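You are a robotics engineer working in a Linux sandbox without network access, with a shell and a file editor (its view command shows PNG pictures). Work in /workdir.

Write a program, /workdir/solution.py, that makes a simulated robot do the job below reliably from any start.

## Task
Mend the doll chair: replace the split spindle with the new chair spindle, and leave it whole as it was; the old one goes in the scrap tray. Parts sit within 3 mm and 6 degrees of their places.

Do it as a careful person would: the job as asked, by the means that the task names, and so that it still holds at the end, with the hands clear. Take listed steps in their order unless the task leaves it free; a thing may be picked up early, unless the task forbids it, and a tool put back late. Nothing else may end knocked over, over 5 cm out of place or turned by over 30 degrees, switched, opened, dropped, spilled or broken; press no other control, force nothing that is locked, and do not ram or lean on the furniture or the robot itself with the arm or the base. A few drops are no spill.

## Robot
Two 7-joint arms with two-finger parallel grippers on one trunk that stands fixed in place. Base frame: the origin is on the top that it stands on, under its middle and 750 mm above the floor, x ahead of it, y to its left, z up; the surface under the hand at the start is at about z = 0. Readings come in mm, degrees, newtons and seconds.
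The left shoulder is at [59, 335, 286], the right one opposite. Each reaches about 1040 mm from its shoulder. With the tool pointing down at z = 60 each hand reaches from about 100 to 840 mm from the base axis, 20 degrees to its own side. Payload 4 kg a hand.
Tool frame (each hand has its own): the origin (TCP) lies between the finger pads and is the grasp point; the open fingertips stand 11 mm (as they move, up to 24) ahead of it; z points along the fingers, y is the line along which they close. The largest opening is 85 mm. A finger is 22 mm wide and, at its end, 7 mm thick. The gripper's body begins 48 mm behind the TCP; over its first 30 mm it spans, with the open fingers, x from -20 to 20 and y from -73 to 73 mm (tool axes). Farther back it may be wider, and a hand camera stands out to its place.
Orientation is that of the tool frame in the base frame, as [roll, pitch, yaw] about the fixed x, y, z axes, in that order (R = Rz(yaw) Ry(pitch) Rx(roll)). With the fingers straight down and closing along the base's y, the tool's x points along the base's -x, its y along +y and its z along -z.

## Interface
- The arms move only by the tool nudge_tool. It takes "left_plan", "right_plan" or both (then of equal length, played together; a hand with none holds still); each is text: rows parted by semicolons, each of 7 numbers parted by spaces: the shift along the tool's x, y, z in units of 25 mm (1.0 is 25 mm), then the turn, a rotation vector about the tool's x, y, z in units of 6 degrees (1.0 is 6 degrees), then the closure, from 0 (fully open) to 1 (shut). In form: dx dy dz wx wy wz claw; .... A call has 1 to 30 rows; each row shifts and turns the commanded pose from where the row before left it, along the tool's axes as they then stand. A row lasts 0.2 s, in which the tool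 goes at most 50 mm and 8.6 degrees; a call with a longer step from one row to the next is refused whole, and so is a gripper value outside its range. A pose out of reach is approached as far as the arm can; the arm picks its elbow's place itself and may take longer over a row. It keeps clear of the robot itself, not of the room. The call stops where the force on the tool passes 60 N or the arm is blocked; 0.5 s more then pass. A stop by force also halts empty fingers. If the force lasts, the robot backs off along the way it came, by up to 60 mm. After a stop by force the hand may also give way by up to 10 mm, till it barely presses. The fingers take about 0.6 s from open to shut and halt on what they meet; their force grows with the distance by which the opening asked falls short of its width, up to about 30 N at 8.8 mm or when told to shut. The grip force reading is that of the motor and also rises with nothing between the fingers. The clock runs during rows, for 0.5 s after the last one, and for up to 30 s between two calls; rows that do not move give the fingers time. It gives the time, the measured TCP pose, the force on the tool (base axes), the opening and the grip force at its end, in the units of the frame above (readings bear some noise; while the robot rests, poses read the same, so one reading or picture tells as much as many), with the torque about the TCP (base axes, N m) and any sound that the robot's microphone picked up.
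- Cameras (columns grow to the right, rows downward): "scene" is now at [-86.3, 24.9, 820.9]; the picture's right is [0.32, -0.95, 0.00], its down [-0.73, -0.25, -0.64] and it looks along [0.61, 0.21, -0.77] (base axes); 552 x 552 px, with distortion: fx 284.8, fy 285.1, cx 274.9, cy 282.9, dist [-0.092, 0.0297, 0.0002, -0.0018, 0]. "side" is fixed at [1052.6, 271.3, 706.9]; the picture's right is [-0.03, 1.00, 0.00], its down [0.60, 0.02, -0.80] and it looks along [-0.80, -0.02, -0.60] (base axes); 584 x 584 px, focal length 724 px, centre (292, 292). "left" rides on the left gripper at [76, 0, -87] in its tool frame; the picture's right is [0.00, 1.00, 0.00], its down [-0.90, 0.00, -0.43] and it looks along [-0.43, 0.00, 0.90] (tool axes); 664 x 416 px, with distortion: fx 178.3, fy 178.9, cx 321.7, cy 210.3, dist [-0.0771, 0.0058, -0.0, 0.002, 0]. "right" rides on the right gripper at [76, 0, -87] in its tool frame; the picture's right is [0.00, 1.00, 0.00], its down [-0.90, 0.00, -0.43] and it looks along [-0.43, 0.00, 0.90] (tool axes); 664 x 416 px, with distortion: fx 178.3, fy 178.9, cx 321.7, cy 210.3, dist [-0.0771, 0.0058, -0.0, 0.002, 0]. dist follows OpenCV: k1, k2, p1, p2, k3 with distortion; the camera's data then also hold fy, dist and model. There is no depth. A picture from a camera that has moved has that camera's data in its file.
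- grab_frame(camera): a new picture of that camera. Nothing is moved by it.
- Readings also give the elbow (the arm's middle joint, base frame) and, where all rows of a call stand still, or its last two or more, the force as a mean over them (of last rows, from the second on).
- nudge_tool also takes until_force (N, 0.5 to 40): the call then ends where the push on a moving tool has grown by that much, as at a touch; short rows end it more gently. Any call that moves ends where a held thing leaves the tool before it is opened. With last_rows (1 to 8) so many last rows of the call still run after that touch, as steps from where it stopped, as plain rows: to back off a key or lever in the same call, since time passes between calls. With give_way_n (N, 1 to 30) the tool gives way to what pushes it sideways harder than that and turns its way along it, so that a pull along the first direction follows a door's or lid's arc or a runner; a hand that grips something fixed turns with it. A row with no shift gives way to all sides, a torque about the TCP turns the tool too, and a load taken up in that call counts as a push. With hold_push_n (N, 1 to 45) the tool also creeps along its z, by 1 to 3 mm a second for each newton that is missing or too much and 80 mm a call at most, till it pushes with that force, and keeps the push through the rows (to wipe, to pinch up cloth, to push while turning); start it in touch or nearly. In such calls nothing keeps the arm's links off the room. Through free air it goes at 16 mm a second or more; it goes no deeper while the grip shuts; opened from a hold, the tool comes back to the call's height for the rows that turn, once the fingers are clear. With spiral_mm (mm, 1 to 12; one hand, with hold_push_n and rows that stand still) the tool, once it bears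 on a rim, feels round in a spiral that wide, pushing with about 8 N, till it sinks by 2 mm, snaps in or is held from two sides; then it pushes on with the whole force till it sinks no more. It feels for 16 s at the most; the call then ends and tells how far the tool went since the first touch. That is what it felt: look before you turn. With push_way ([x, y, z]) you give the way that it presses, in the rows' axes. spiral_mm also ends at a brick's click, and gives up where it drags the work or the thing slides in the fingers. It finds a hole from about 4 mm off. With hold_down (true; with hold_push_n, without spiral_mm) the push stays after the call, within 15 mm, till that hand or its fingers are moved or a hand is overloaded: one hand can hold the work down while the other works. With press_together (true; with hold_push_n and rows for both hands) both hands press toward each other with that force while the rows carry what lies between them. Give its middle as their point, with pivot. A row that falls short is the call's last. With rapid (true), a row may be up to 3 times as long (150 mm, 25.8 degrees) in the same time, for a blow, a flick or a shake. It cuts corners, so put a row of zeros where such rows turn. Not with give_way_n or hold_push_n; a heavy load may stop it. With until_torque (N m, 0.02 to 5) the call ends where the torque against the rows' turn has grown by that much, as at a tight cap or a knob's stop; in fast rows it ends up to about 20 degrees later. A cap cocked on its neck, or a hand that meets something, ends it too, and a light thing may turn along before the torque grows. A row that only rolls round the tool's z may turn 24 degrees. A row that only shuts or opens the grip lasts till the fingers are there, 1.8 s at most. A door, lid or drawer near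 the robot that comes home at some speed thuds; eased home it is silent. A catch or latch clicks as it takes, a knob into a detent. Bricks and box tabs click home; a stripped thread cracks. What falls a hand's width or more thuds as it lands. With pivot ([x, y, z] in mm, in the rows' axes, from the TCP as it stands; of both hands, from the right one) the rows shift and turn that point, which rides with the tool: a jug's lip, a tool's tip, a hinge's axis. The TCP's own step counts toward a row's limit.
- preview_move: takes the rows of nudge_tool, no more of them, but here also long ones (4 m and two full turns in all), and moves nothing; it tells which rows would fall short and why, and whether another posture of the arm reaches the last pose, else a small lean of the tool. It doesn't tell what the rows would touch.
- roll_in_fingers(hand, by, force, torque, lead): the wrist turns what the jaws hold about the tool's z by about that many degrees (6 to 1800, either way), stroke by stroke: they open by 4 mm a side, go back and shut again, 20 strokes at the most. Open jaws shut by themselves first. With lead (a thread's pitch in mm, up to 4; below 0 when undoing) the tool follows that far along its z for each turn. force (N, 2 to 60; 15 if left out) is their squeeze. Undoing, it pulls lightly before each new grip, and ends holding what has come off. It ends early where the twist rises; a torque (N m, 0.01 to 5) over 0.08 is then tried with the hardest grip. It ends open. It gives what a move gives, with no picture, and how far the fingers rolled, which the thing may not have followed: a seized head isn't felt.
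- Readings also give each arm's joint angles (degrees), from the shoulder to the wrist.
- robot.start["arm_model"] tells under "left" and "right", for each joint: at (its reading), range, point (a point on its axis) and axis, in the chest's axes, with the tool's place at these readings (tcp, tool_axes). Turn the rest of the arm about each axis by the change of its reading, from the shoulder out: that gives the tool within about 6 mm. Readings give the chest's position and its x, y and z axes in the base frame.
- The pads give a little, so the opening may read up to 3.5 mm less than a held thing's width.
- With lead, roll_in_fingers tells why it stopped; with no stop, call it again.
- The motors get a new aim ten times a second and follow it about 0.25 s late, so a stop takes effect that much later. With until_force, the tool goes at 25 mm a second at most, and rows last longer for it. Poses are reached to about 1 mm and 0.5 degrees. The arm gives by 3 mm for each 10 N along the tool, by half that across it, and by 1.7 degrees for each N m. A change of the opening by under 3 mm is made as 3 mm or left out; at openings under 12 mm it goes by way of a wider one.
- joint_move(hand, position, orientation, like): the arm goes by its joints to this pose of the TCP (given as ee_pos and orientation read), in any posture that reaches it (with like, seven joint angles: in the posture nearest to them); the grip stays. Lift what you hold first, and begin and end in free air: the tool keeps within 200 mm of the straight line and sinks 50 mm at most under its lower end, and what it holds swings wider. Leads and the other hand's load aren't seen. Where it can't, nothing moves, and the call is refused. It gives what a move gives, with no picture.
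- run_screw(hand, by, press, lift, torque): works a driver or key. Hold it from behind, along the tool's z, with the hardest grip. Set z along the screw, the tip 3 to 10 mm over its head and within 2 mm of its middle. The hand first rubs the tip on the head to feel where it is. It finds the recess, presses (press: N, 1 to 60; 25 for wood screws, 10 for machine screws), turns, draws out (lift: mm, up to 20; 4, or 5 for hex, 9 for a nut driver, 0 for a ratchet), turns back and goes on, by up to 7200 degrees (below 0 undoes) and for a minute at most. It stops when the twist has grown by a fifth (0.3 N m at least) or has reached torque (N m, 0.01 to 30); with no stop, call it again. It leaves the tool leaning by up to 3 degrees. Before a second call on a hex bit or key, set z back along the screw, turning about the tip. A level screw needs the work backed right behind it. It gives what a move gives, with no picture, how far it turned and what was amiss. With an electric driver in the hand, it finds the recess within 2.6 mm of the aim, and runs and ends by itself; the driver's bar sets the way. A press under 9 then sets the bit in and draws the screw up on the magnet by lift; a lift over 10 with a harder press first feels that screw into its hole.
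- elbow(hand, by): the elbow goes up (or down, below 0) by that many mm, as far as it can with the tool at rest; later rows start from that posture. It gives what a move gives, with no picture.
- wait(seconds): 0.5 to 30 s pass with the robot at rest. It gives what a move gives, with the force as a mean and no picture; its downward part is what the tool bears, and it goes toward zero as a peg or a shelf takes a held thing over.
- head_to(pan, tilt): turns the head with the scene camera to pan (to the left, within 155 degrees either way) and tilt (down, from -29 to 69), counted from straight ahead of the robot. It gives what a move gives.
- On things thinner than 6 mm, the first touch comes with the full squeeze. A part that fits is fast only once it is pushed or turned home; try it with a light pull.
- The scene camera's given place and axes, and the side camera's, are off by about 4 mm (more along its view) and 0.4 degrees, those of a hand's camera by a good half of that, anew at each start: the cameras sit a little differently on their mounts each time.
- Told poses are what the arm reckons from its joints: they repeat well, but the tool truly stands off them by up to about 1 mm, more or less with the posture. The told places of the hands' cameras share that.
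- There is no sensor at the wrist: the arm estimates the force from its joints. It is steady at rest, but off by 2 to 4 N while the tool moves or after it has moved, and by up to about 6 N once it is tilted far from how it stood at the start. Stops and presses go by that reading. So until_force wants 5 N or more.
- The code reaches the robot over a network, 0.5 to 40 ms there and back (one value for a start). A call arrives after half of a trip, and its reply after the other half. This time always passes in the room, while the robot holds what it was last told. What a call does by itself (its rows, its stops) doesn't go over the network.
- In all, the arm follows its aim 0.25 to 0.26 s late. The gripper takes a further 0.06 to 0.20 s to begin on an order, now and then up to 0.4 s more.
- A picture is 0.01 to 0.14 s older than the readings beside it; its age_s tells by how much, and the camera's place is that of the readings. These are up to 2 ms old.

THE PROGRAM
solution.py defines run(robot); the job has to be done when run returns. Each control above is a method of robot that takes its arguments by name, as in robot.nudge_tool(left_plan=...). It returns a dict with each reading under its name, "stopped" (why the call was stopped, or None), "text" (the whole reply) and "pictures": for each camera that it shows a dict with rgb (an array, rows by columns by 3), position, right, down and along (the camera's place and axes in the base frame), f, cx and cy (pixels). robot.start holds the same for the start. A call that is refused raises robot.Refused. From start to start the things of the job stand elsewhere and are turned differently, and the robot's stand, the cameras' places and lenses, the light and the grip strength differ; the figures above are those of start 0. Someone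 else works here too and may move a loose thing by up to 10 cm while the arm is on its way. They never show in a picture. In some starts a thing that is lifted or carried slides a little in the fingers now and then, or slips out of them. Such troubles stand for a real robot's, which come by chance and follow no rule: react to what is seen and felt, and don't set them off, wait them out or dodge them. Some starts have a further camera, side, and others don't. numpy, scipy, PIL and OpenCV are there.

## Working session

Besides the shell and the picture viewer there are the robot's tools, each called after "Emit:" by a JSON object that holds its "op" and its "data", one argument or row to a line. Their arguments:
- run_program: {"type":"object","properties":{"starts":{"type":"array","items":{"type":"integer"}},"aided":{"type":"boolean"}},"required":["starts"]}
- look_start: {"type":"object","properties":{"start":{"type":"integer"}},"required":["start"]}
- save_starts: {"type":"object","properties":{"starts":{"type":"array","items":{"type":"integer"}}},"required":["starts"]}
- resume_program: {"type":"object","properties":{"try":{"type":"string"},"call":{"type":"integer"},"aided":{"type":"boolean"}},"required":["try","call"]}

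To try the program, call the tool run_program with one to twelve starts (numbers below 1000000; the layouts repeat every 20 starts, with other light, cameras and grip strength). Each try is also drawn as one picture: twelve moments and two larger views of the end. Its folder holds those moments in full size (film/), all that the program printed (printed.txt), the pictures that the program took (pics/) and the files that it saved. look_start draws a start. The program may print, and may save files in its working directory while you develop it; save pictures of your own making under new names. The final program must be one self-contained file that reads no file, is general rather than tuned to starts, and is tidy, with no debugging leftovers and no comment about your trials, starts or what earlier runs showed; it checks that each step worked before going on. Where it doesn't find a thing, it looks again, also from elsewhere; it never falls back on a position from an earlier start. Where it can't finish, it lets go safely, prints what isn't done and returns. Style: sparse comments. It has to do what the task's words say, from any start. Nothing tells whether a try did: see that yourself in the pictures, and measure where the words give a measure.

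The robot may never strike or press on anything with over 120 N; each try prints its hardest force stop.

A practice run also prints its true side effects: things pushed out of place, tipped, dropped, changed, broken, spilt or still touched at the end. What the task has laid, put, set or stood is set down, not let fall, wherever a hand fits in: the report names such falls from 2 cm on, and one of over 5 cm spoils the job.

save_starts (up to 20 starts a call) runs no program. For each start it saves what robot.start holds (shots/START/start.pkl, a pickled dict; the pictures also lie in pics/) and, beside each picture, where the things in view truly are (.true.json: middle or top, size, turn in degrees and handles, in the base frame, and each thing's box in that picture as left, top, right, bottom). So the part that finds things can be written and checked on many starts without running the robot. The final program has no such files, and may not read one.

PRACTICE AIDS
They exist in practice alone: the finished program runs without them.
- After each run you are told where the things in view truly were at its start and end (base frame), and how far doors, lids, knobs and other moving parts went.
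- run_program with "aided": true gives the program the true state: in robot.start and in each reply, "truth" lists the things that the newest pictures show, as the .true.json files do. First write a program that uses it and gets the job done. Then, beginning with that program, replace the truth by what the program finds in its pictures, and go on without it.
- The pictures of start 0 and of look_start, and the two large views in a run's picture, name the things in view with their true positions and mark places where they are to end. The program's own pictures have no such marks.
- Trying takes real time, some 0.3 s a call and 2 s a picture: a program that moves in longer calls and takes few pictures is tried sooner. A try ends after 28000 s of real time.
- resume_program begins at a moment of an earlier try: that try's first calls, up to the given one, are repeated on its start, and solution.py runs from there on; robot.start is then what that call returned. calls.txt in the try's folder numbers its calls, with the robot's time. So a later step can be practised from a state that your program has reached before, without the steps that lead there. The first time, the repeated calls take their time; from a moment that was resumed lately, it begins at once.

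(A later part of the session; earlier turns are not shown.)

Emit:
{"op": "run_program", "data": {
  "starts": [103,104,105,106,107,108,109,110,111,112,113,114]
}}

```text
start 103: the program ran to its end; ended at 417 s after 284 calls; force stops 0; side effects: none; picture: runs/038_start103/film.png
truly, at the start (base frame, mm): doll chair middle [538.0, 334.0, 122.0], turned 4.0 degrees; chair spindle middle [505.0, 382.0, 154.0], turned 4.0 degrees; chair spindle middle [385.0, 520.0, 71.0], turned 60.0 degrees; chair spindle middle [564.0, 385.0, 154.0], turned 4.0 degrees; crest rail middle [535.0, 384.0, 218.0], turned 4.0 degrees; walnut finial middle [475.0, 380.0, 243.0], turned 4.0 degrees; walnut finial middle [594.0, 387.0, 243.0], turned 4.0 degrees; split spindle middle [535.0, 384.0, 154.0], turned 4.0 degrees; chair scrap top [452.0, 119.0, 5.0], turned -106.0 degrees; oil bottle middle [407.0, -25.0, 45.0], turned 45.0 degrees; wax brush middle [353.0, -80.0, 20.0], turned 45.0 degrees; scrap tray middle [452.0, 119.0, 15.0], turned -106.0 degrees; spindle holder middle [385.0, 520.0, 10.0], turned 60.0 degrees; beeswax tin middle [293.0, -140.0, 15.0], turned 45.0 degrees; oak gift tray middle [213.0, 53.0, 15.0], turned 45.0 degrees
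truly, at the end (base frame, mm): doll chair middle [537.0, 335.0, 122.0], turned 3.0 degrees; chair spindle middle [504.0, 383.0, 154.0], turned 3.0 degrees; chair spindle middle [534.0, 385.0, 154.0], turned 108.0 degrees; chair spindle middle [564.0, 386.0, 154.0], turned 3.0 degrees; crest rail middle [534.0, 385.0, 218.0], turned 3.0 degrees; walnut finial middle [474.0, 381.0, 243.0], turned -86.0 degrees; walnut finial middle [594.0, 388.0, 243.0], turned 2.0 degrees; split spindle middle [453.0, 120.0, 12.0], turned -106.0 degrees; chair scrap top [452.0, 119.0, 5.0], turned -106.0 degrees; beeswax tin middle [293.0, -140.0, 15.0], turned 45.0 degrees

start 104: the program ran to its end; ended at 438 s after 309 calls; force stops 0; side effects: none; picture: runs/038_start104/film.png
truly, at the start (base frame, mm): doll chair middle [675.0, 288.0, 122.0], turned 117.0 degrees; chair spindle middle [644.0, 239.0, 154.0], turned 117.0 degrees; chair spindle middle [561.0, 438.0, 71.0], turned 6.0 degrees; chair spindle middle [617.0, 293.0, 154.0], turned 117.0 degrees; crest rail middle [630.0, 266.0, 218.0], turned 117.0 degrees; walnut finial middle [657.0, 212.0, 243.0], turned 117.0 degrees; walnut finial middle [604.0, 319.0, 243.0], turned 117.0 degrees; split spindle middle [630.0, 266.0, 154.0], turned 117.0 degrees; chair scrap top [457.0, 380.0, 5.0], turned 52.0 degrees; oil bottle middle [513.0, 10.0, 45.0], turned 45.0 degrees; wax brush middle [459.0, -45.0, 20.0], turned 45.0 degrees; oak gift tray middle [319.0, 88.0, 15.0], turned 45.0 degrees; beeswax tin middle [399.0, -105.0, 15.0], turned 45.0 degrees; scrap tray middle [457.0, 380.0, 15.0], turned 52.0 degrees
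truly, at the end (base frame, mm): doll chair middle [676.0, 288.0, 122.0], turned 117.0 degrees; chair spindle middle [645.0, 239.0, 154.0], turned 117.0 degrees; chair spindle middle [631.0, 266.0, 154.0], turned -64.0 degrees; chair spindle middle [618.0, 292.0, 154.0], turned 117.0 degrees; crest rail middle [631.0, 265.0, 218.0], turned 117.0 degrees; walnut finial middle [658.0, 212.0, 243.0], turned 49.0 degrees; walnut finial middle [604.0, 319.0, 243.0], turned 117.0 degrees; split spindle middle [458.0, 379.0, 12.0], turned -128.0 degrees; chair scrap top [457.0, 380.0, 5.0], turned 52.0 degrees; spindle holder middle [561.0, 438.0, 10.0], turned 6.0 degrees; scrap tray middle [457.0, 380.0, 15.0], turned 52.0 degrees

start 105: the program ran to its end; ended at 482 s after 307 calls; force stops 0; side effects: none; picture: runs/038_start105/film.png
truly, at the start (base frame, mm): doll chair middle [568.0, 366.0, 122.0], turned -8.0 degrees; chair spindle middle [546.0, 420.0, 154.0], turned -8.0 degrees; chair spindle middle [614.0, 562.0, 71.0], turned 14.0 degrees; chair spindle middle [605.0, 411.0, 154.0], turned -8.0 degrees; crest rail middle [575.0, 416.0, 218.0], turned -8.0 degrees; walnut finial middle [516.0, 424.0, 243.0], turned -8.0 degrees; walnut finial middle [635.0, 407.0, 243.0], turned -8.0 degrees; split spindle middle [575.0, 416.0, 154.0], turned -8.0 degrees; chair scrap top [297.0, 372.0, 5.0], turned 29.0 degrees; oil bottle middle [478.0, 45.0, 45.0], turned 45.0 degrees; wax brush middle [424.0, -9.0, 20.0], turned 45.0 degrees; beeswax tin middle [363.0, -69.0, 15.0], turned 45.0 degrees; oak gift tray middle [284.0, 124.0, 15.0], turned 45.0 degrees
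truly, at the end (base frame, mm): doll chair middle [568.0, 366.0, 122.0], turned -9.0 degrees; chair spindle middle [546.0, 420.0, 154.0], turned -9.0 degrees; chair spindle middle [575.0, 416.0, 154.0], turned 67.0 degrees; chair spindle middle [605.0, 411.0, 154.0], turned -9.0 degrees; crest rail middle [575.0, 415.0, 218.0], turned -9.0 degrees; walnut finial middle [516.0, 424.0, 243.0], turned -98.0 degrees; walnut finial middle [635.0, 406.0, 243.0], turned -12.0 degrees; split spindle middle [298.0, 371.0, 12.0], turned -151.0 degrees; chair scrap top [297.0, 372.0, 5.0], turned 29.0 degrees; spindle holder middle [614.0, 562.0, 10.0], turned 14.0 degrees

start 106: the program ran to its end; ended at 408 s after 266 calls; force stops 0; side effects: none; picture: runs/038_start106/film.png
truly, at the start (base frame, mm): doll chair middle [552.0, 226.0, 122.0], turned 95.0 degrees; chair spindle middle [506.0, 191.0, 154.0], turned 95.0 degrees; chair spindle middle [394.0, 502.0, 71.0], turned 61.0 degrees; chair spindle middle [500.0, 251.0, 154.0], turned 95.0 degrees; crest rail middle [503.0, 221.0, 218.0], turned 95.0 degrees; walnut finial middle [508.0, 161.0, 243.0], turned 95.0 degrees; walnut finial middle [497.0, 281.0, 243.0], turned 95.0 degrees; split spindle middle [503.0, 221.0, 154.0], turned 95.0 degrees; chair scrap top [265.0, 315.0, 5.0], turned 48.0 degrees; spindle holder middle [394.0, 502.0, 10.0], turned 61.0 degrees; oil bottle middle [407.0, -25.0, 45.0], turned 45.0 degrees; wax brush middle [353.0, -80.0, 20.0], turned 45.0 degrees
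truly, at the end (base frame, mm): doll chair middle [553.0, 226.0, 122.0], turned 95.0 degrees; chair spindle middle [506.0, 192.0, 154.0], turned 95.0 degrees; chair spindle middle [503.0, 222.0, 154.0], turned 5.0 degrees; chair spindle middle [500.0, 251.0, 154.0], turned 95.0 degrees; crest rail middle [503.0, 222.0, 218.0], turned 95.0 degrees; walnut finial middle [508.0, 162.0, 243.0], turned 50.0 degrees; walnut finial middle [497.0, 281.0, 243.0], turned 95.0 degrees; split spindle middle [266.0, 316.0, 12.0], turned 48.0 degrees; chair scrap top [265.0, 315.0, 5.0], turned 48.0 degrees

start 107: the program ran to its end; ended at 423 s after 292 calls; force stops 0; side effects: none; picture: runs/038_start107/film.png
truly, at the start (base frame, mm): doll chair middle [657.0, 390.0, 122.0], turned 43.0 degrees; chair spindle middle [601.0, 405.0, 154.0], turned 43.0 degrees; chair spindle middle [518.0, 568.0, 71.0], turned 80.0 degrees; chair spindle middle [645.0, 447.0, 154.0], turned 43.0 degrees; crest rail middle [623.0, 426.0, 218.0], turned 43.0 degrees; walnut finial middle [579.0, 385.0, 243.0], turned 43.0 degrees; walnut finial middle [667.0, 467.0, 243.0], turned 43.0 degrees; split spindle middle [623.0, 426.0, 154.0], turned 43.0 degrees; chair scrap top [496.0, 283.0, 5.0], turned 15.0 degrees
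truly, at the end (base frame, mm): doll chair middle [657.0, 390.0, 122.0], turned 43.0 degrees; chair spindle middle [601.0, 406.0, 154.0], turned 43.0 degrees; chair spindle middle [623.0, 427.0, 154.0], turned 148.0 degrees; chair spindle middle [645.0, 447.0, 154.0], turned 43.0 degrees; crest rail middle [623.0, 426.0, 218.0], turned 43.0 degrees; walnut finial middle [579.0, 386.0, 243.0], turned -25.0 degrees; walnut finial middle [667.0, 467.0, 243.0], turned 47.0 degrees; split spindle middle [496.0, 281.0, 12.0], turned 15.0 degrees; chair scrap top [496.0, 283.0, 5.0], turned 15.0 degrees; spindle holder middle [517.0, 567.0, 10.0], turned 80.0 degrees; scrap tray middle [496.0, 283.0, 15.0], turned 15.0 degrees

start 108: the program ran to its end; ended at 419 s after 297 calls; force stops 0; side effects: none; picture: runs/038_start108/film.png
truly, at the start (base frame, mm): doll chair middle [501.0, 381.0, 122.0], turned 58.0 degrees; chair spindle middle [443.0, 382.0, 154.0], turned 58.0 degrees; chair spindle middle [623.0, 484.0, 71.0], turned 18.0 degrees; chair spindle middle [474.0, 433.0, 154.0], turned 58.0 degrees; crest rail middle [459.0, 408.0, 218.0], turned 58.0 degrees; walnut finial middle [427.0, 357.0, 243.0], turned 58.0 degrees; walnut finial middle [490.0, 459.0, 243.0], turned 58.0 degrees; split spindle middle [459.0, 408.0, 154.0], turned 58.0 degrees; chair scrap top [572.0, 130.0, 5.0], turned 89.0 degrees; oil bottle middle [478.0, -25.0, 45.0], turned 45.0 degrees; wax brush middle [424.0, -80.0, 20.0], turned 45.0 degrees; scrap tray middle [572.0, 130.0, 15.0], turned 89.0 degrees; oak gift tray middle [284.0, 53.0, 15.0], turned 45.0 degrees; beeswax tin middle [363.0, -140.0, 15.0], turned 45.0 degrees
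truly, at the end (base frame, mm): doll chair middle [501.0, 383.0, 122.0], turned 57.0 degrees; chair spindle middle [443.0, 384.0, 154.0], turned 57.0 degrees; chair spindle middle [459.0, 410.0, 154.0], turned 73.0 degrees; chair spindle middle [476.0, 435.0, 154.0], turned 58.0 degrees; crest rail middle [459.0, 409.0, 218.0], turned 57.0 degrees; walnut finial middle [427.0, 359.0, 243.0], turned -27.0 degrees; walnut finial middle [492.0, 460.0, 243.0], turned 58.0 degrees; split spindle middle [571.0, 129.0, 12.0], turned -91.0 degrees; chair scrap top [572.0, 130.0, 5.0], turned 89.0 degrees; spindle holder middle [623.0, 484.0, 10.0], turned 18.0 degrees; beeswax tin middle [363.0, -140.0, 15.0], turned 45.0 degrees

start 109: the program ran to its end; ended at 440 s after 304 calls; force stops 0; side effects: none; picture: runs/038_start109/film.png
truly, at the start (base frame, mm): doll chair middle [520.0, 155.0, 122.0], turned 28.0 degrees; chair spindle middle [470.0, 185.0, 154.0], turned 28.0 degrees; chair spindle middle [515.0, 456.0, 71.0], turned 61.0 degrees; chair spindle middle [523.0, 213.0, 154.0], turned 28.0 degrees; crest rail middle [497.0, 199.0, 218.0], turned 28.0 degrees; walnut finial middle [444.0, 171.0, 243.0], turned 28.0 degrees; walnut finial middle [550.0, 227.0, 243.0], turned 28.0 degrees; split spindle middle [497.0, 199.0, 154.0], turned 28.0 degrees; chair scrap top [366.0, 333.0, 5.0], turned -8.0 degrees; oil bottle middle [407.0, -25.0, 45.0], turned 45.0 degrees; scrap tray middle [366.0, 333.0, 15.0], turned -8.0 degrees; wax brush middle [353.0, -80.0, 20.0], turned 45.0 degrees; spindle holder middle [515.0, 456.0, 10.0], turned 61.0 degrees; oak gift tray middle [213.0, 53.0, 15.0], turned 45.0 degrees; beeswax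 tin middle [293.0, -140.0, 15.0], turned 45.0 degrees
truly, at the end (base frame, mm): doll chair middle [521.0, 155.0, 122.0], turned 27.0 degrees; chair spindle middle [472.0, 186.0, 154.0], turned 26.0 degrees; chair spindle middle [499.0, 200.0, 154.0], turned 11.0 degrees; chair spindle middle [526.0, 213.0, 154.0], turned 27.0 degrees; crest rail middle [499.0, 199.0, 218.0], turned 27.0 degrees; walnut finial middle [445.0, 173.0, 243.0], turned -62.0 degrees; walnut finial middle [552.0, 227.0, 243.0], turned 30.0 degrees; split spindle middle [367.0, 334.0, 12.0], turned -8.0 degrees; chair scrap top [366.0, 333.0, 5.0], turned -8.0 degrees; scrap tray middle [366.0, 333.0, 15.0], turned -8.0 degrees; beeswax tin middle [293.0, -140.0, 15.0], turned 45.0 degrees

start 110: the program ran to its end; ended at 413 s after 280 calls; force stops 0; side effects: none; picture: runs/038_start110/film.png
truly, at the start (base frame, mm): doll chair middle [576.0, 427.0, 122.0], turned 72.0 degrees; chair spindle middle [519.0, 414.0, 154.0], turned 72.0 degrees; chair spindle middle [512.0, 576.0, 71.0], turned 44.0 degrees; chair spindle middle [537.0, 471.0, 154.0], turned 72.0 degrees; crest rail middle [528.0, 442.0, 218.0], turned 72.0 degrees; walnut finial middle [510.0, 385.0, 243.0], turned 72.0 degrees; walnut finial middle [547.0, 500.0, 243.0], turned 72.0 degrees; split spindle middle [528.0, 442.0, 154.0], turned 72.0 degrees; chair scrap top [392.0, 326.0, 5.0], turned 45.0 degrees; oak gift tray middle [354.0, 124.0, 15.0], turned 45.0 degrees; wax brush middle [494.0, -9.0, 20.0], turned 45.0 degrees; beeswax tin middle [434.0, -69.0, 15.0], turned 45.0 degrees; oil bottle middle [549.0, 45.0, 45.0], turned 45.0 degrees; scrap tray middle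 [392.0, 326.0, 15.0], turned 45.0 degrees
truly, at the end (base frame, mm): doll chair middle [576.0, 428.0, 122.0], turned 72.0 degrees; chair spindle middle [519.0, 415.0, 154.0], turned 72.0 degrees; chair spindle middle [528.0, 443.0, 154.0], turned 102.0 degrees; chair spindle middle [537.0, 472.0, 154.0], turned 72.0 degrees; crest rail middle [528.0, 444.0, 218.0], turned 72.0 degrees; walnut finial middle [509.0, 386.0, 243.0], turned 27.0 degrees; walnut finial middle [547.0, 500.0, 243.0], turned 72.0 degrees; split spindle middle [392.0, 324.0, 12.0], turned 46.0 degrees; chair scrap top [392.0, 326.0, 5.0], turned 46.0 degrees; spindle holder middle [512.0, 576.0, 10.0], turned 44.0 degrees

start 111: the program ran to its end; ended at 428 s after 289 calls; force stops 0; side effects: none; picture: runs/038_start111/film.png
truly, at the start (base frame, mm): doll chair middle [601.0, 236.0, 122.0], turned -7.0 degrees; chair spindle middle [578.0, 290.0, 154.0], turned -7.0 degrees; chair spindle middle [664.0, 427.0, 71.0], turned 37.0 degrees; chair spindle middle [637.0, 282.0, 154.0], turned -7.0 degrees; crest rail middle [607.0, 286.0, 218.0], turned -7.0 degrees; walnut finial middle [548.0, 294.0, 243.0], turned -7.0 degrees; walnut finial middle [667.0, 278.0, 243.0], turned -7.0 degrees; split spindle middle [607.0, 286.0, 154.0], turned -7.0 degrees; chair scrap top [355.0, 398.0, 5.0], turned 47.0 degrees; oil bottle middle [478.0, -25.0, 45.0], turned 45.0 degrees; wax brush middle [424.0, -80.0, 20.0], turned 45.0 degrees; oak gift tray middle [284.0, 53.0, 15.0], turned 45.0 degrees; beeswax tin middle [363.0, -140.0, 15.0], turned 45.0 degrees; scrap tray middle [355.0, 398.0, 15.0], turned 47.0 degrees
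truly, at the end (base frame, mm): doll chair middle [601.0, 237.0, 122.0], turned -8.0 degrees; chair spindle middle [578.0, 290.0, 154.0], turned -7.0 degrees; chair spindle middle [607.0, 286.0, 154.0], turned 97.0 degrees; chair spindle middle [637.0, 282.0, 154.0], turned -8.0 degrees; crest rail middle [607.0, 286.0, 218.0], turned -8.0 degrees; walnut finial middle [548.0, 294.0, 243.0], turned -101.0 degrees; walnut finial middle [667.0, 278.0, 243.0], turned -8.0 degrees; split spindle middle [356.0, 398.0, 12.0], turned -133.0 degrees; chair scrap top [355.0, 398.0, 5.0], turned 47.0 degrees; spindle holder middle [664.0, 427.0, 10.0], turned 37.0 degrees; beeswax tin middle [363.0, -140.0, 15.0], turned 45.0 degrees

start 112: the program ran to its end; ended at 432 s after 289 calls; force stops 0; side effects: none; picture: runs/038_start112/film.png
truly, at the start (base frame, mm): doll chair middle [280.0, 545.0, 122.0], turned 65.0 degrees; chair spindle middle [222.0, 539.0, 154.0], turned 65.0 degrees; chair spindle middle [25.0, 547.0, 71.0], turned 72.0 degrees; chair spindle middle [248.0, 593.0, 154.0], turned 65.0 degrees; crest rail middle [235.0, 566.0, 218.0], turned 65.0 degrees; walnut finial middle [209.0, 512.0, 243.0], turned 65.0 degrees; walnut finial middle [260.0, 620.0, 243.0], turned 65.0 degrees; split spindle middle [235.0, 566.0, 154.0], turned 65.0 degrees; chair scrap top [335.0, 338.0, 5.0], turned 84.0 degrees; oil bottle middle [406.0, 170.0, 45.0], turned 90.0 degrees; wax brush middle [406.0, 93.0, 20.0], turned 90.0 degrees; beeswax tin middle [406.0, 8.0, 15.0], turned 90.0 degrees; oak gift tray middle [213.0, 88.0, 15.0], turned 90.0 degrees
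truly, at the end (base frame, mm): doll chair middle [279.0, 544.0, 122.0], turned 65.0 degrees; chair spindle middle [221.0, 538.0, 154.0], turned 65.0 degrees; chair spindle middle [233.0, 565.0, 154.0], turned 125.0 degrees; chair spindle middle [246.0, 592.0, 154.0], turned 65.0 degrees; crest rail middle [233.0, 565.0, 218.0], turned 65.0 degrees; walnut finial middle [208.0, 510.0, 243.0], turned -24.0 degrees; walnut finial middle [258.0, 619.0, 243.0], turned 65.0 degrees; split spindle middle [334.0, 338.0, 12.0], turned 84.0 degrees; chair scrap top [335.0, 338.0, 5.0], turned 84.0 degrees

start 113: the program ran to its end; ended at 497 s after 328 calls; force stops 0; side effects: none; picture: runs/038_start113/film.png
truly, at the start (base frame, mm): doll chair middle [612.0, 284.0, 122.0], turned 54.0 degrees; chair spindle middle [554.0, 290.0, 154.0], turned 54.0 degrees; chair spindle middle [468.0, 449.0, 71.0], turned 54.0 degrees; chair spindle middle [589.0, 338.0, 154.0], turned 54.0 degrees; crest rail middle [572.0, 314.0, 218.0], turned 54.0 degrees; walnut finial middle [536.0, 266.0, 243.0], turned 54.0 degrees; walnut finial middle [607.0, 362.0, 243.0], turned 54.0 degrees; split spindle middle [572.0, 314.0, 154.0], turned 54.0 degrees; chair scrap top [437.0, 181.0, 5.0], turned 81.0 degrees; oil bottle middle [443.0, -61.0, 45.0], turned 45.0 degrees; wax brush middle [388.0, -115.0, 20.0], turned 45.0 degrees; scrap tray middle [437.0, 181.0, 15.0], turned 81.0 degrees; oak gift tray middle [248.0, 18.0, 15.0], turned 45.0 degrees; beeswax tin middle [328.0, -175.0, 15.0], turned 45.0 degrees
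truly, at the end (base frame, mm): doll chair middle [612.0, 286.0, 122.0], turned 53.0 degrees; chair spindle middle [554.0, 292.0, 154.0], turned 53.0 degrees; chair spindle middle [572.0, 316.0, 154.0], turned 113.0 degrees; chair spindle middle [590.0, 340.0, 154.0], turned 53.0 degrees; crest rail middle [572.0, 316.0, 218.0], turned 53.0 degrees; walnut finial middle [536.0, 268.0, 243.0], turned -37.0 degrees; walnut finial middle [608.0, 364.0, 243.0], turned 53.0 degrees; split spindle middle [436.0, 181.0, 12.0], turned 69.0 degrees; chair scrap top [437.0, 181.0, 5.0], turned 81.0 degrees; spindle holder middle [468.0, 449.0, 10.0], turned 54.0 degrees; beeswax tin middle [328.0, -175.0, 15.0], turned 45.0 degrees; wax brush middle [388.0, -115.0, 20.0], turned 45.0 degrees
Trouble: the left hand lost its hold

start 114: the program ran to its end; ended at 422 s after 287 calls; force stops 0; side effects: none; picture: runs/038_start114/film.png
truly, at the start (base frame, mm): doll chair middle [595.0, 267.0, 122.0], turned -12.0 degrees; chair spindle middle [576.0, 322.0, 154.0], turned -12.0 degrees; chair spindle middle [407.0, 402.0, 71.0], turned 17.0 degrees; chair spindle middle [634.0, 310.0, 154.0], turned -12.0 degrees; crest rail middle [605.0, 316.0, 218.0], turned -12.0 degrees; walnut finial middle [546.0, 329.0, 243.0], turned -12.0 degrees; walnut finial middle [664.0, 304.0, 243.0], turned -12.0 degrees; split spindle middle [605.0, 316.0, 154.0], turned -12.0 degrees; chair scrap top [394.0, 207.0, 5.0], turned -145.0 degrees; oil bottle middle [407.0, -25.0, 45.0], turned 45.0 degrees; wax brush middle [353.0, -80.0, 20.0], turned 45.0 degrees; oak gift tray middle [213.0, 53.0, 15.0], turned 45.0 degrees; scrap tray middle [394.0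, 207.0, 15.0], turned -145.0 degrees; beeswax tin middle [293.0, -140.0, 15.0], turned 45.0 degrees
truly, at the end (base frame, mm): doll chair middle [596.0, 268.0, 122.0], turned -13.0 degrees; chair spindle middle [578.0, 323.0, 154.0], turned -12.0 degrees; chair spindle middle [607.0, 317.0, 154.0], turned 62.0 degrees; chair spindle middle [636.0, 310.0, 154.0], turned -13.0 degrees; crest rail middle [607.0, 316.0, 218.0], turned -13.0 degrees; walnut finial middle [548.0, 329.0, 243.0], turned -124.0 degrees; walnut finial middle [666.0, 303.0, 243.0], turned -13.0 degrees; split spindle middle [394.0, 207.0, 12.0], turned -145.0 degrees; chair scrap top [393.0, 207.0, 5.0], turned -145.0 degrees; spindle holder middle [406.0, 401.0, 10.0], turned 17.0 degrees
```

View /workdir/runs/038_start113/film.png

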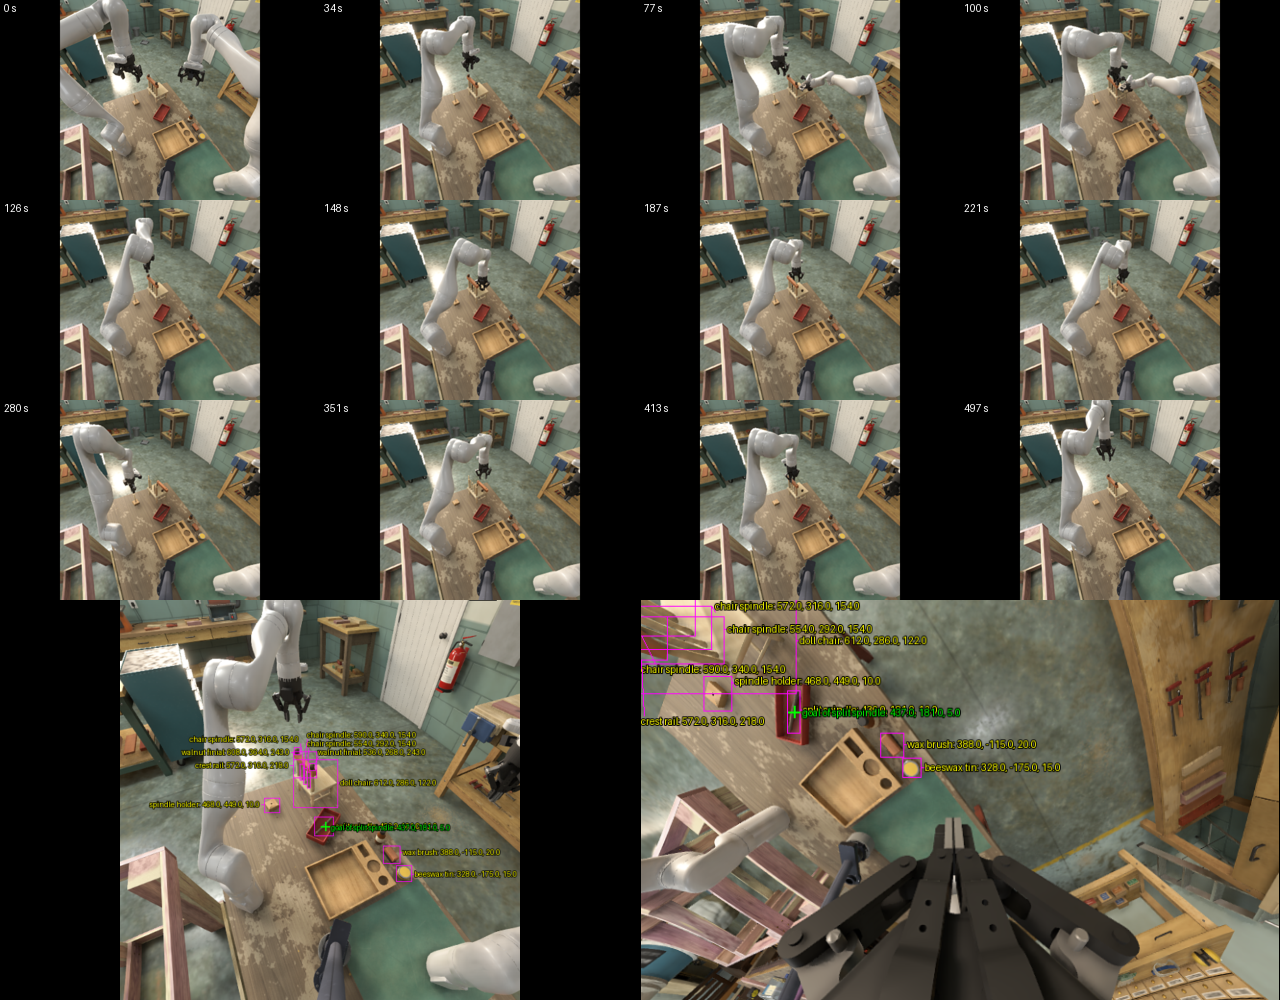

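```bash
cd /workdir/runs/038_start113 && ls . pics | head -80; cat printed.txt; cut -c1-170 calls.txt | sed -n 130,225p; for d in ../038_start1*; do echo $d $(cat $d/printed.txt | wc -l); done
```

```text
.:
calls.txt
film
film.png
pics
printed.txt
solution.py

pics:
000_left.json
000_left.png
000_right.json
000_right.png
000_scene.json
000_scene.png
000_side.json
000_side.png
005_left.json
005_left.png
008_left.json
008_left.png
013_left.json
013_left.png
017_left.json
017_left.png
021_left.json
021_left.png
029_left.json
029_left.png
046_left.json
046_left.png
062_left.json
062_left.png
085_left.json
085_left.png
098_left.json
098_left.png
101_left.json
101_left.png
113_left.json
113_left.png
116_left.json
116_left.png
128_left.json
128_left.png
132_left.json
132_left.png
143_left.json
143_left.png
147_left.json
147_left.png
157_left.json
157_left.png
161_left.json
161_left.png
169_left.json
169_left.png
177_left.json
177_left.png
184_left.json
184_left.png
190_left.json
190_left.png
198_left.json
198_left.png
205_left.json
205_left.png
213_left.json
213_left.png
216_left.json
216_left.png
220_left.json
220_left.png
230_left.json
230_left.png
235_left.json
235_left.png
245_left.json
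245_left.png
249_left.json
Trouble: the left hand lost its hold
130 199.2 s nudge_tool
131 200.3 s nudge_tool
132 203.7 s nudge_tool
133 204.7 s wait
134 204.7 s grab_frame
135 207.7 s nudge_tool
136 208.8 s wait
137 208.8 s grab_frame
138 209.8 s nudge_tool
139 210.5 s nudge_tool
140 211.2 s nudge_tool
141 216.4 s nudge_tool
142 217.4 s nudge_tool
143 218.5 s nudge_tool
144 219.5 s wait
145 219.6 s grab_frame
146 221.1 s nudge_tool
147 223.7 s nudge_tool
148 231.6 s joint_move
149 233.5 s nudge_tool
150 234.5 s wait
151 234.6 s grab_frame
152 235.5 s nudge_tool
153 238.1 s nudge_tool
154 238.8 s nudge_tool
155 239.7 s nudge_tool
156 241.7 s nudge_tool
157 242.7 s wait
158 242.7 s grab_frame
159 245.5 s nudge_tool
160 251.8 s joint_move
161 254.4 s nudge_tool
162 255.5 s wait
163 255.5 s grab_frame
164 256.8 s nudge_tool
165 258.1 s nudge_tool
166 264.6 s nudge_tool
167 265.5 s nudge_tool
168 266.6 s nudge_tool
169 267.6 s wait
170 267.7 s grab_frame
171 268.6 s nudge_tool
172 272.6 s nudge_tool
173 276.7 s joint_move
174 279.1 s nudge_tool
175 280.1 s wait
176 280.1 s grab_frame
177 281.0 s nudge_tool
178 281.7 s nudge_tool
179 284.2 s nudge_tool
180 284.9 s nudge_tool
181 285.9 s nudge_tool
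182 287.8 s nudge_tool
183 288.8 s wait
184 288.9 s grab_frame
185 293.3 s nudge_tool
186 294.3 s wait
187 294.4 s grab_frame
188 297.3 s nudge_tool
189 298.4 s wait
190 298.4 s grab_frame
191 299.3 s nudge_tool
192 300.1 s nudge_tool
193 300.8 s nudge_tool
194 301.5 s nudge_tool
195 302.2 s nudge_tool
196 307.5 s nudge_tool
197 308.6 s nudge_tool
198 309.9 s nudge_tool
199 310.9 s wait
200 310.9 s grab_frame
201 312.3 s nudge_tool
202 314.3 s nudge_tool
203 315.3 s wait
204 315.4 s grab_frame
205 316.3 s nudge_tool
206 317.1 s nudge_tool
207 319.6 s nudge_tool
208 320.3 s nudge_tool
209 321.4 s nudge_tool
210 324.2 s nudge_tool
211 325.6 s nudge_tool
212 328.7 s nudge_tool
213 329.8 s wait
214 329.8 s grab_frame
215 332.3 s nudge_tool
216 333.4 s wait
217 333.4 s grab_frame
218 334.8 s nudge_tool
219 351.0 s nudge_tool
220 352.0 s wait
221 352.0 s grab_frame
222 356.3 s nudge_tool
223 357.3 s wait
224 357.3 s grab_frame
225 361.2 s nudge_tool
../038_start103 0
../038_start104 0
../038_start105 0
../038_start106 0
../038_start107 0
../038_start108 0
../038_start109 0
../038_start110 0
../038_start111 0
../038_start112 0
../038_start113 1
../038_start114 0
```

```bash
cd /workdir/runs/038_start113 && cut -c1-60 calls.txt | sed -n 218,330p | awk '{printf "%s:%s:%s ", $1,$2,substr($4,1,4)}'; echo; ls pics/*_left.png | sed 's/.*\///' | tr '\n' ' '; python3 - <<'EOF'
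from PIL import Image, ImageDraw
import glob
fs=sorted(glob.glob('pics/*_left.png'))
fs=[f for f in fs if 200<=int(f[5:8])<=290][:16]
W,H=332,260
im=Image.new('RGB',(W*4,H*4))
for i,f in enumerate(fs):
    a=Image.open(f).crop((156,110,488,370)); ImageDraw.Draw(a).text((4,4),f[5:8],fill=(255,255,0)); im.paste(a,(i%4*W,i//4*H))
im.save('/workdir/pics/s113.png')
EOF
```

```text
218:334.8:nudg 219:351.0:nudg 220:352.0:wait 221:352.0:grab 222:356.3:nudg 223:357.3:wait 224:357.3:grab 225:361.2:nudg 226:362.2:wait 227:362.2:grab 228:368.7:nudg 229:369.7:wait 230:369.8:grab 231:373.3:nudg 232:374.3:wait 233:374.4:grab 234:378.6:nudg 235:379.6:wait 236:379.6:grab 237:382.6:nudg 238:385.9:nudg 239:387.0:wait 240:387.0:grab 241:388.0:nudg 242:390.5:nudg 243:391.2:nudg 244:392.0:nudg 245:392.7:nudg 246:393.4:nudg 247:394.6:nudg 248:397.9:nudg 249:398.9:wait 250:398.9:grab 251:401.4:nudg 252:402.4:wait 253:402.4:grab 254:403.4:nudg 255:404.1:nudg 256:404.9:nudg 257:405.6:nudg 258:406.3:nudg 259:412.9:nudg 260:414.3:nudg 261:415.4:nudg 262:416.6:nudg 263:417.6:wait 264:417.6:grab 265:418.7:nudg 266:421.9:nudg 267:422.9:wait 268:422.9:grab 269:423.9:nudg 270:424.6:nudg 271:425.4:nudg 272:426.1:nudg 273:428.6:nudg 274:429.4:nudg 275:430.1:nudg 276:430.8:nudg 277:431.6:nudg 278:432.7:nudg 279:434.6:nudg 280:435.6:wait 281:435.7:grab 282:439.2:nudg 283:440.2:wait 284:440.3:grab 285:441.3:nudg 286:442.1:nudg 287:442.8:nudg 288:443.5:nudg 289:444.3:nudg 290:448.8:nudg 291:452.6:nudg 292:453.3:nudg 293:454.4:nudg 294:455.5:nudg 295:456.6:wait 296:456.6:grab 297:460.1:nudg 298:461.1:wait 299:461.2:grab 300:462.1:nudg 301:462.8:nudg 302:463.6:nudg 303:464.3:nudg 304:466.8:nudg 305:467.5:nudg 306:468.3:nudg 307:469.0:nudg 308:469.7:nudg 309:470.9:nudg 310:472.8:nudg 311:473.8:wait 312:473.9:grab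 313:477.4:nudg 314:478.4:wait 315:478.4:grab 316:479.5:nudg 317:480.2:nudg 318:481.0:nudg 319:481.7:nudg 320:482.4:nudg 321:487.4:nudg 322:491.3:nudg 323:492.0:nudg 324:493.4:nudg 325:494.5:nudg 326:495.6:wait 327:495.6:grab 328:497.2:nudg 
000_left.png 005_left.png 008_left.png 013_left.png 017_left.png 021_left.png 029_left.png 046_left.png 062_left.png 085_left.png 098_left.png 101_left.png 113_left.png 116_left.png 128_left.png 132_left.png 143_left.png 147_left.png 157_left.png 161_left.png 169_left.png 177_left.png 184_left.png 190_left.png 198_left.png 205_left.png 213_left.png 216_left.png 220_left.png 230_left.png 235_left.png 245_left.png 249_left.png 254_left.png 257_left.png 260_left.png 264_left.png 267_left.png 270_left.png 274_left.png 285_left.png 288_left.png 300_left.png 304_left.png 318_left.png 321_left.png 333_left.png 337_left.png 350_left.png 353_left.png 366_left.png 
```

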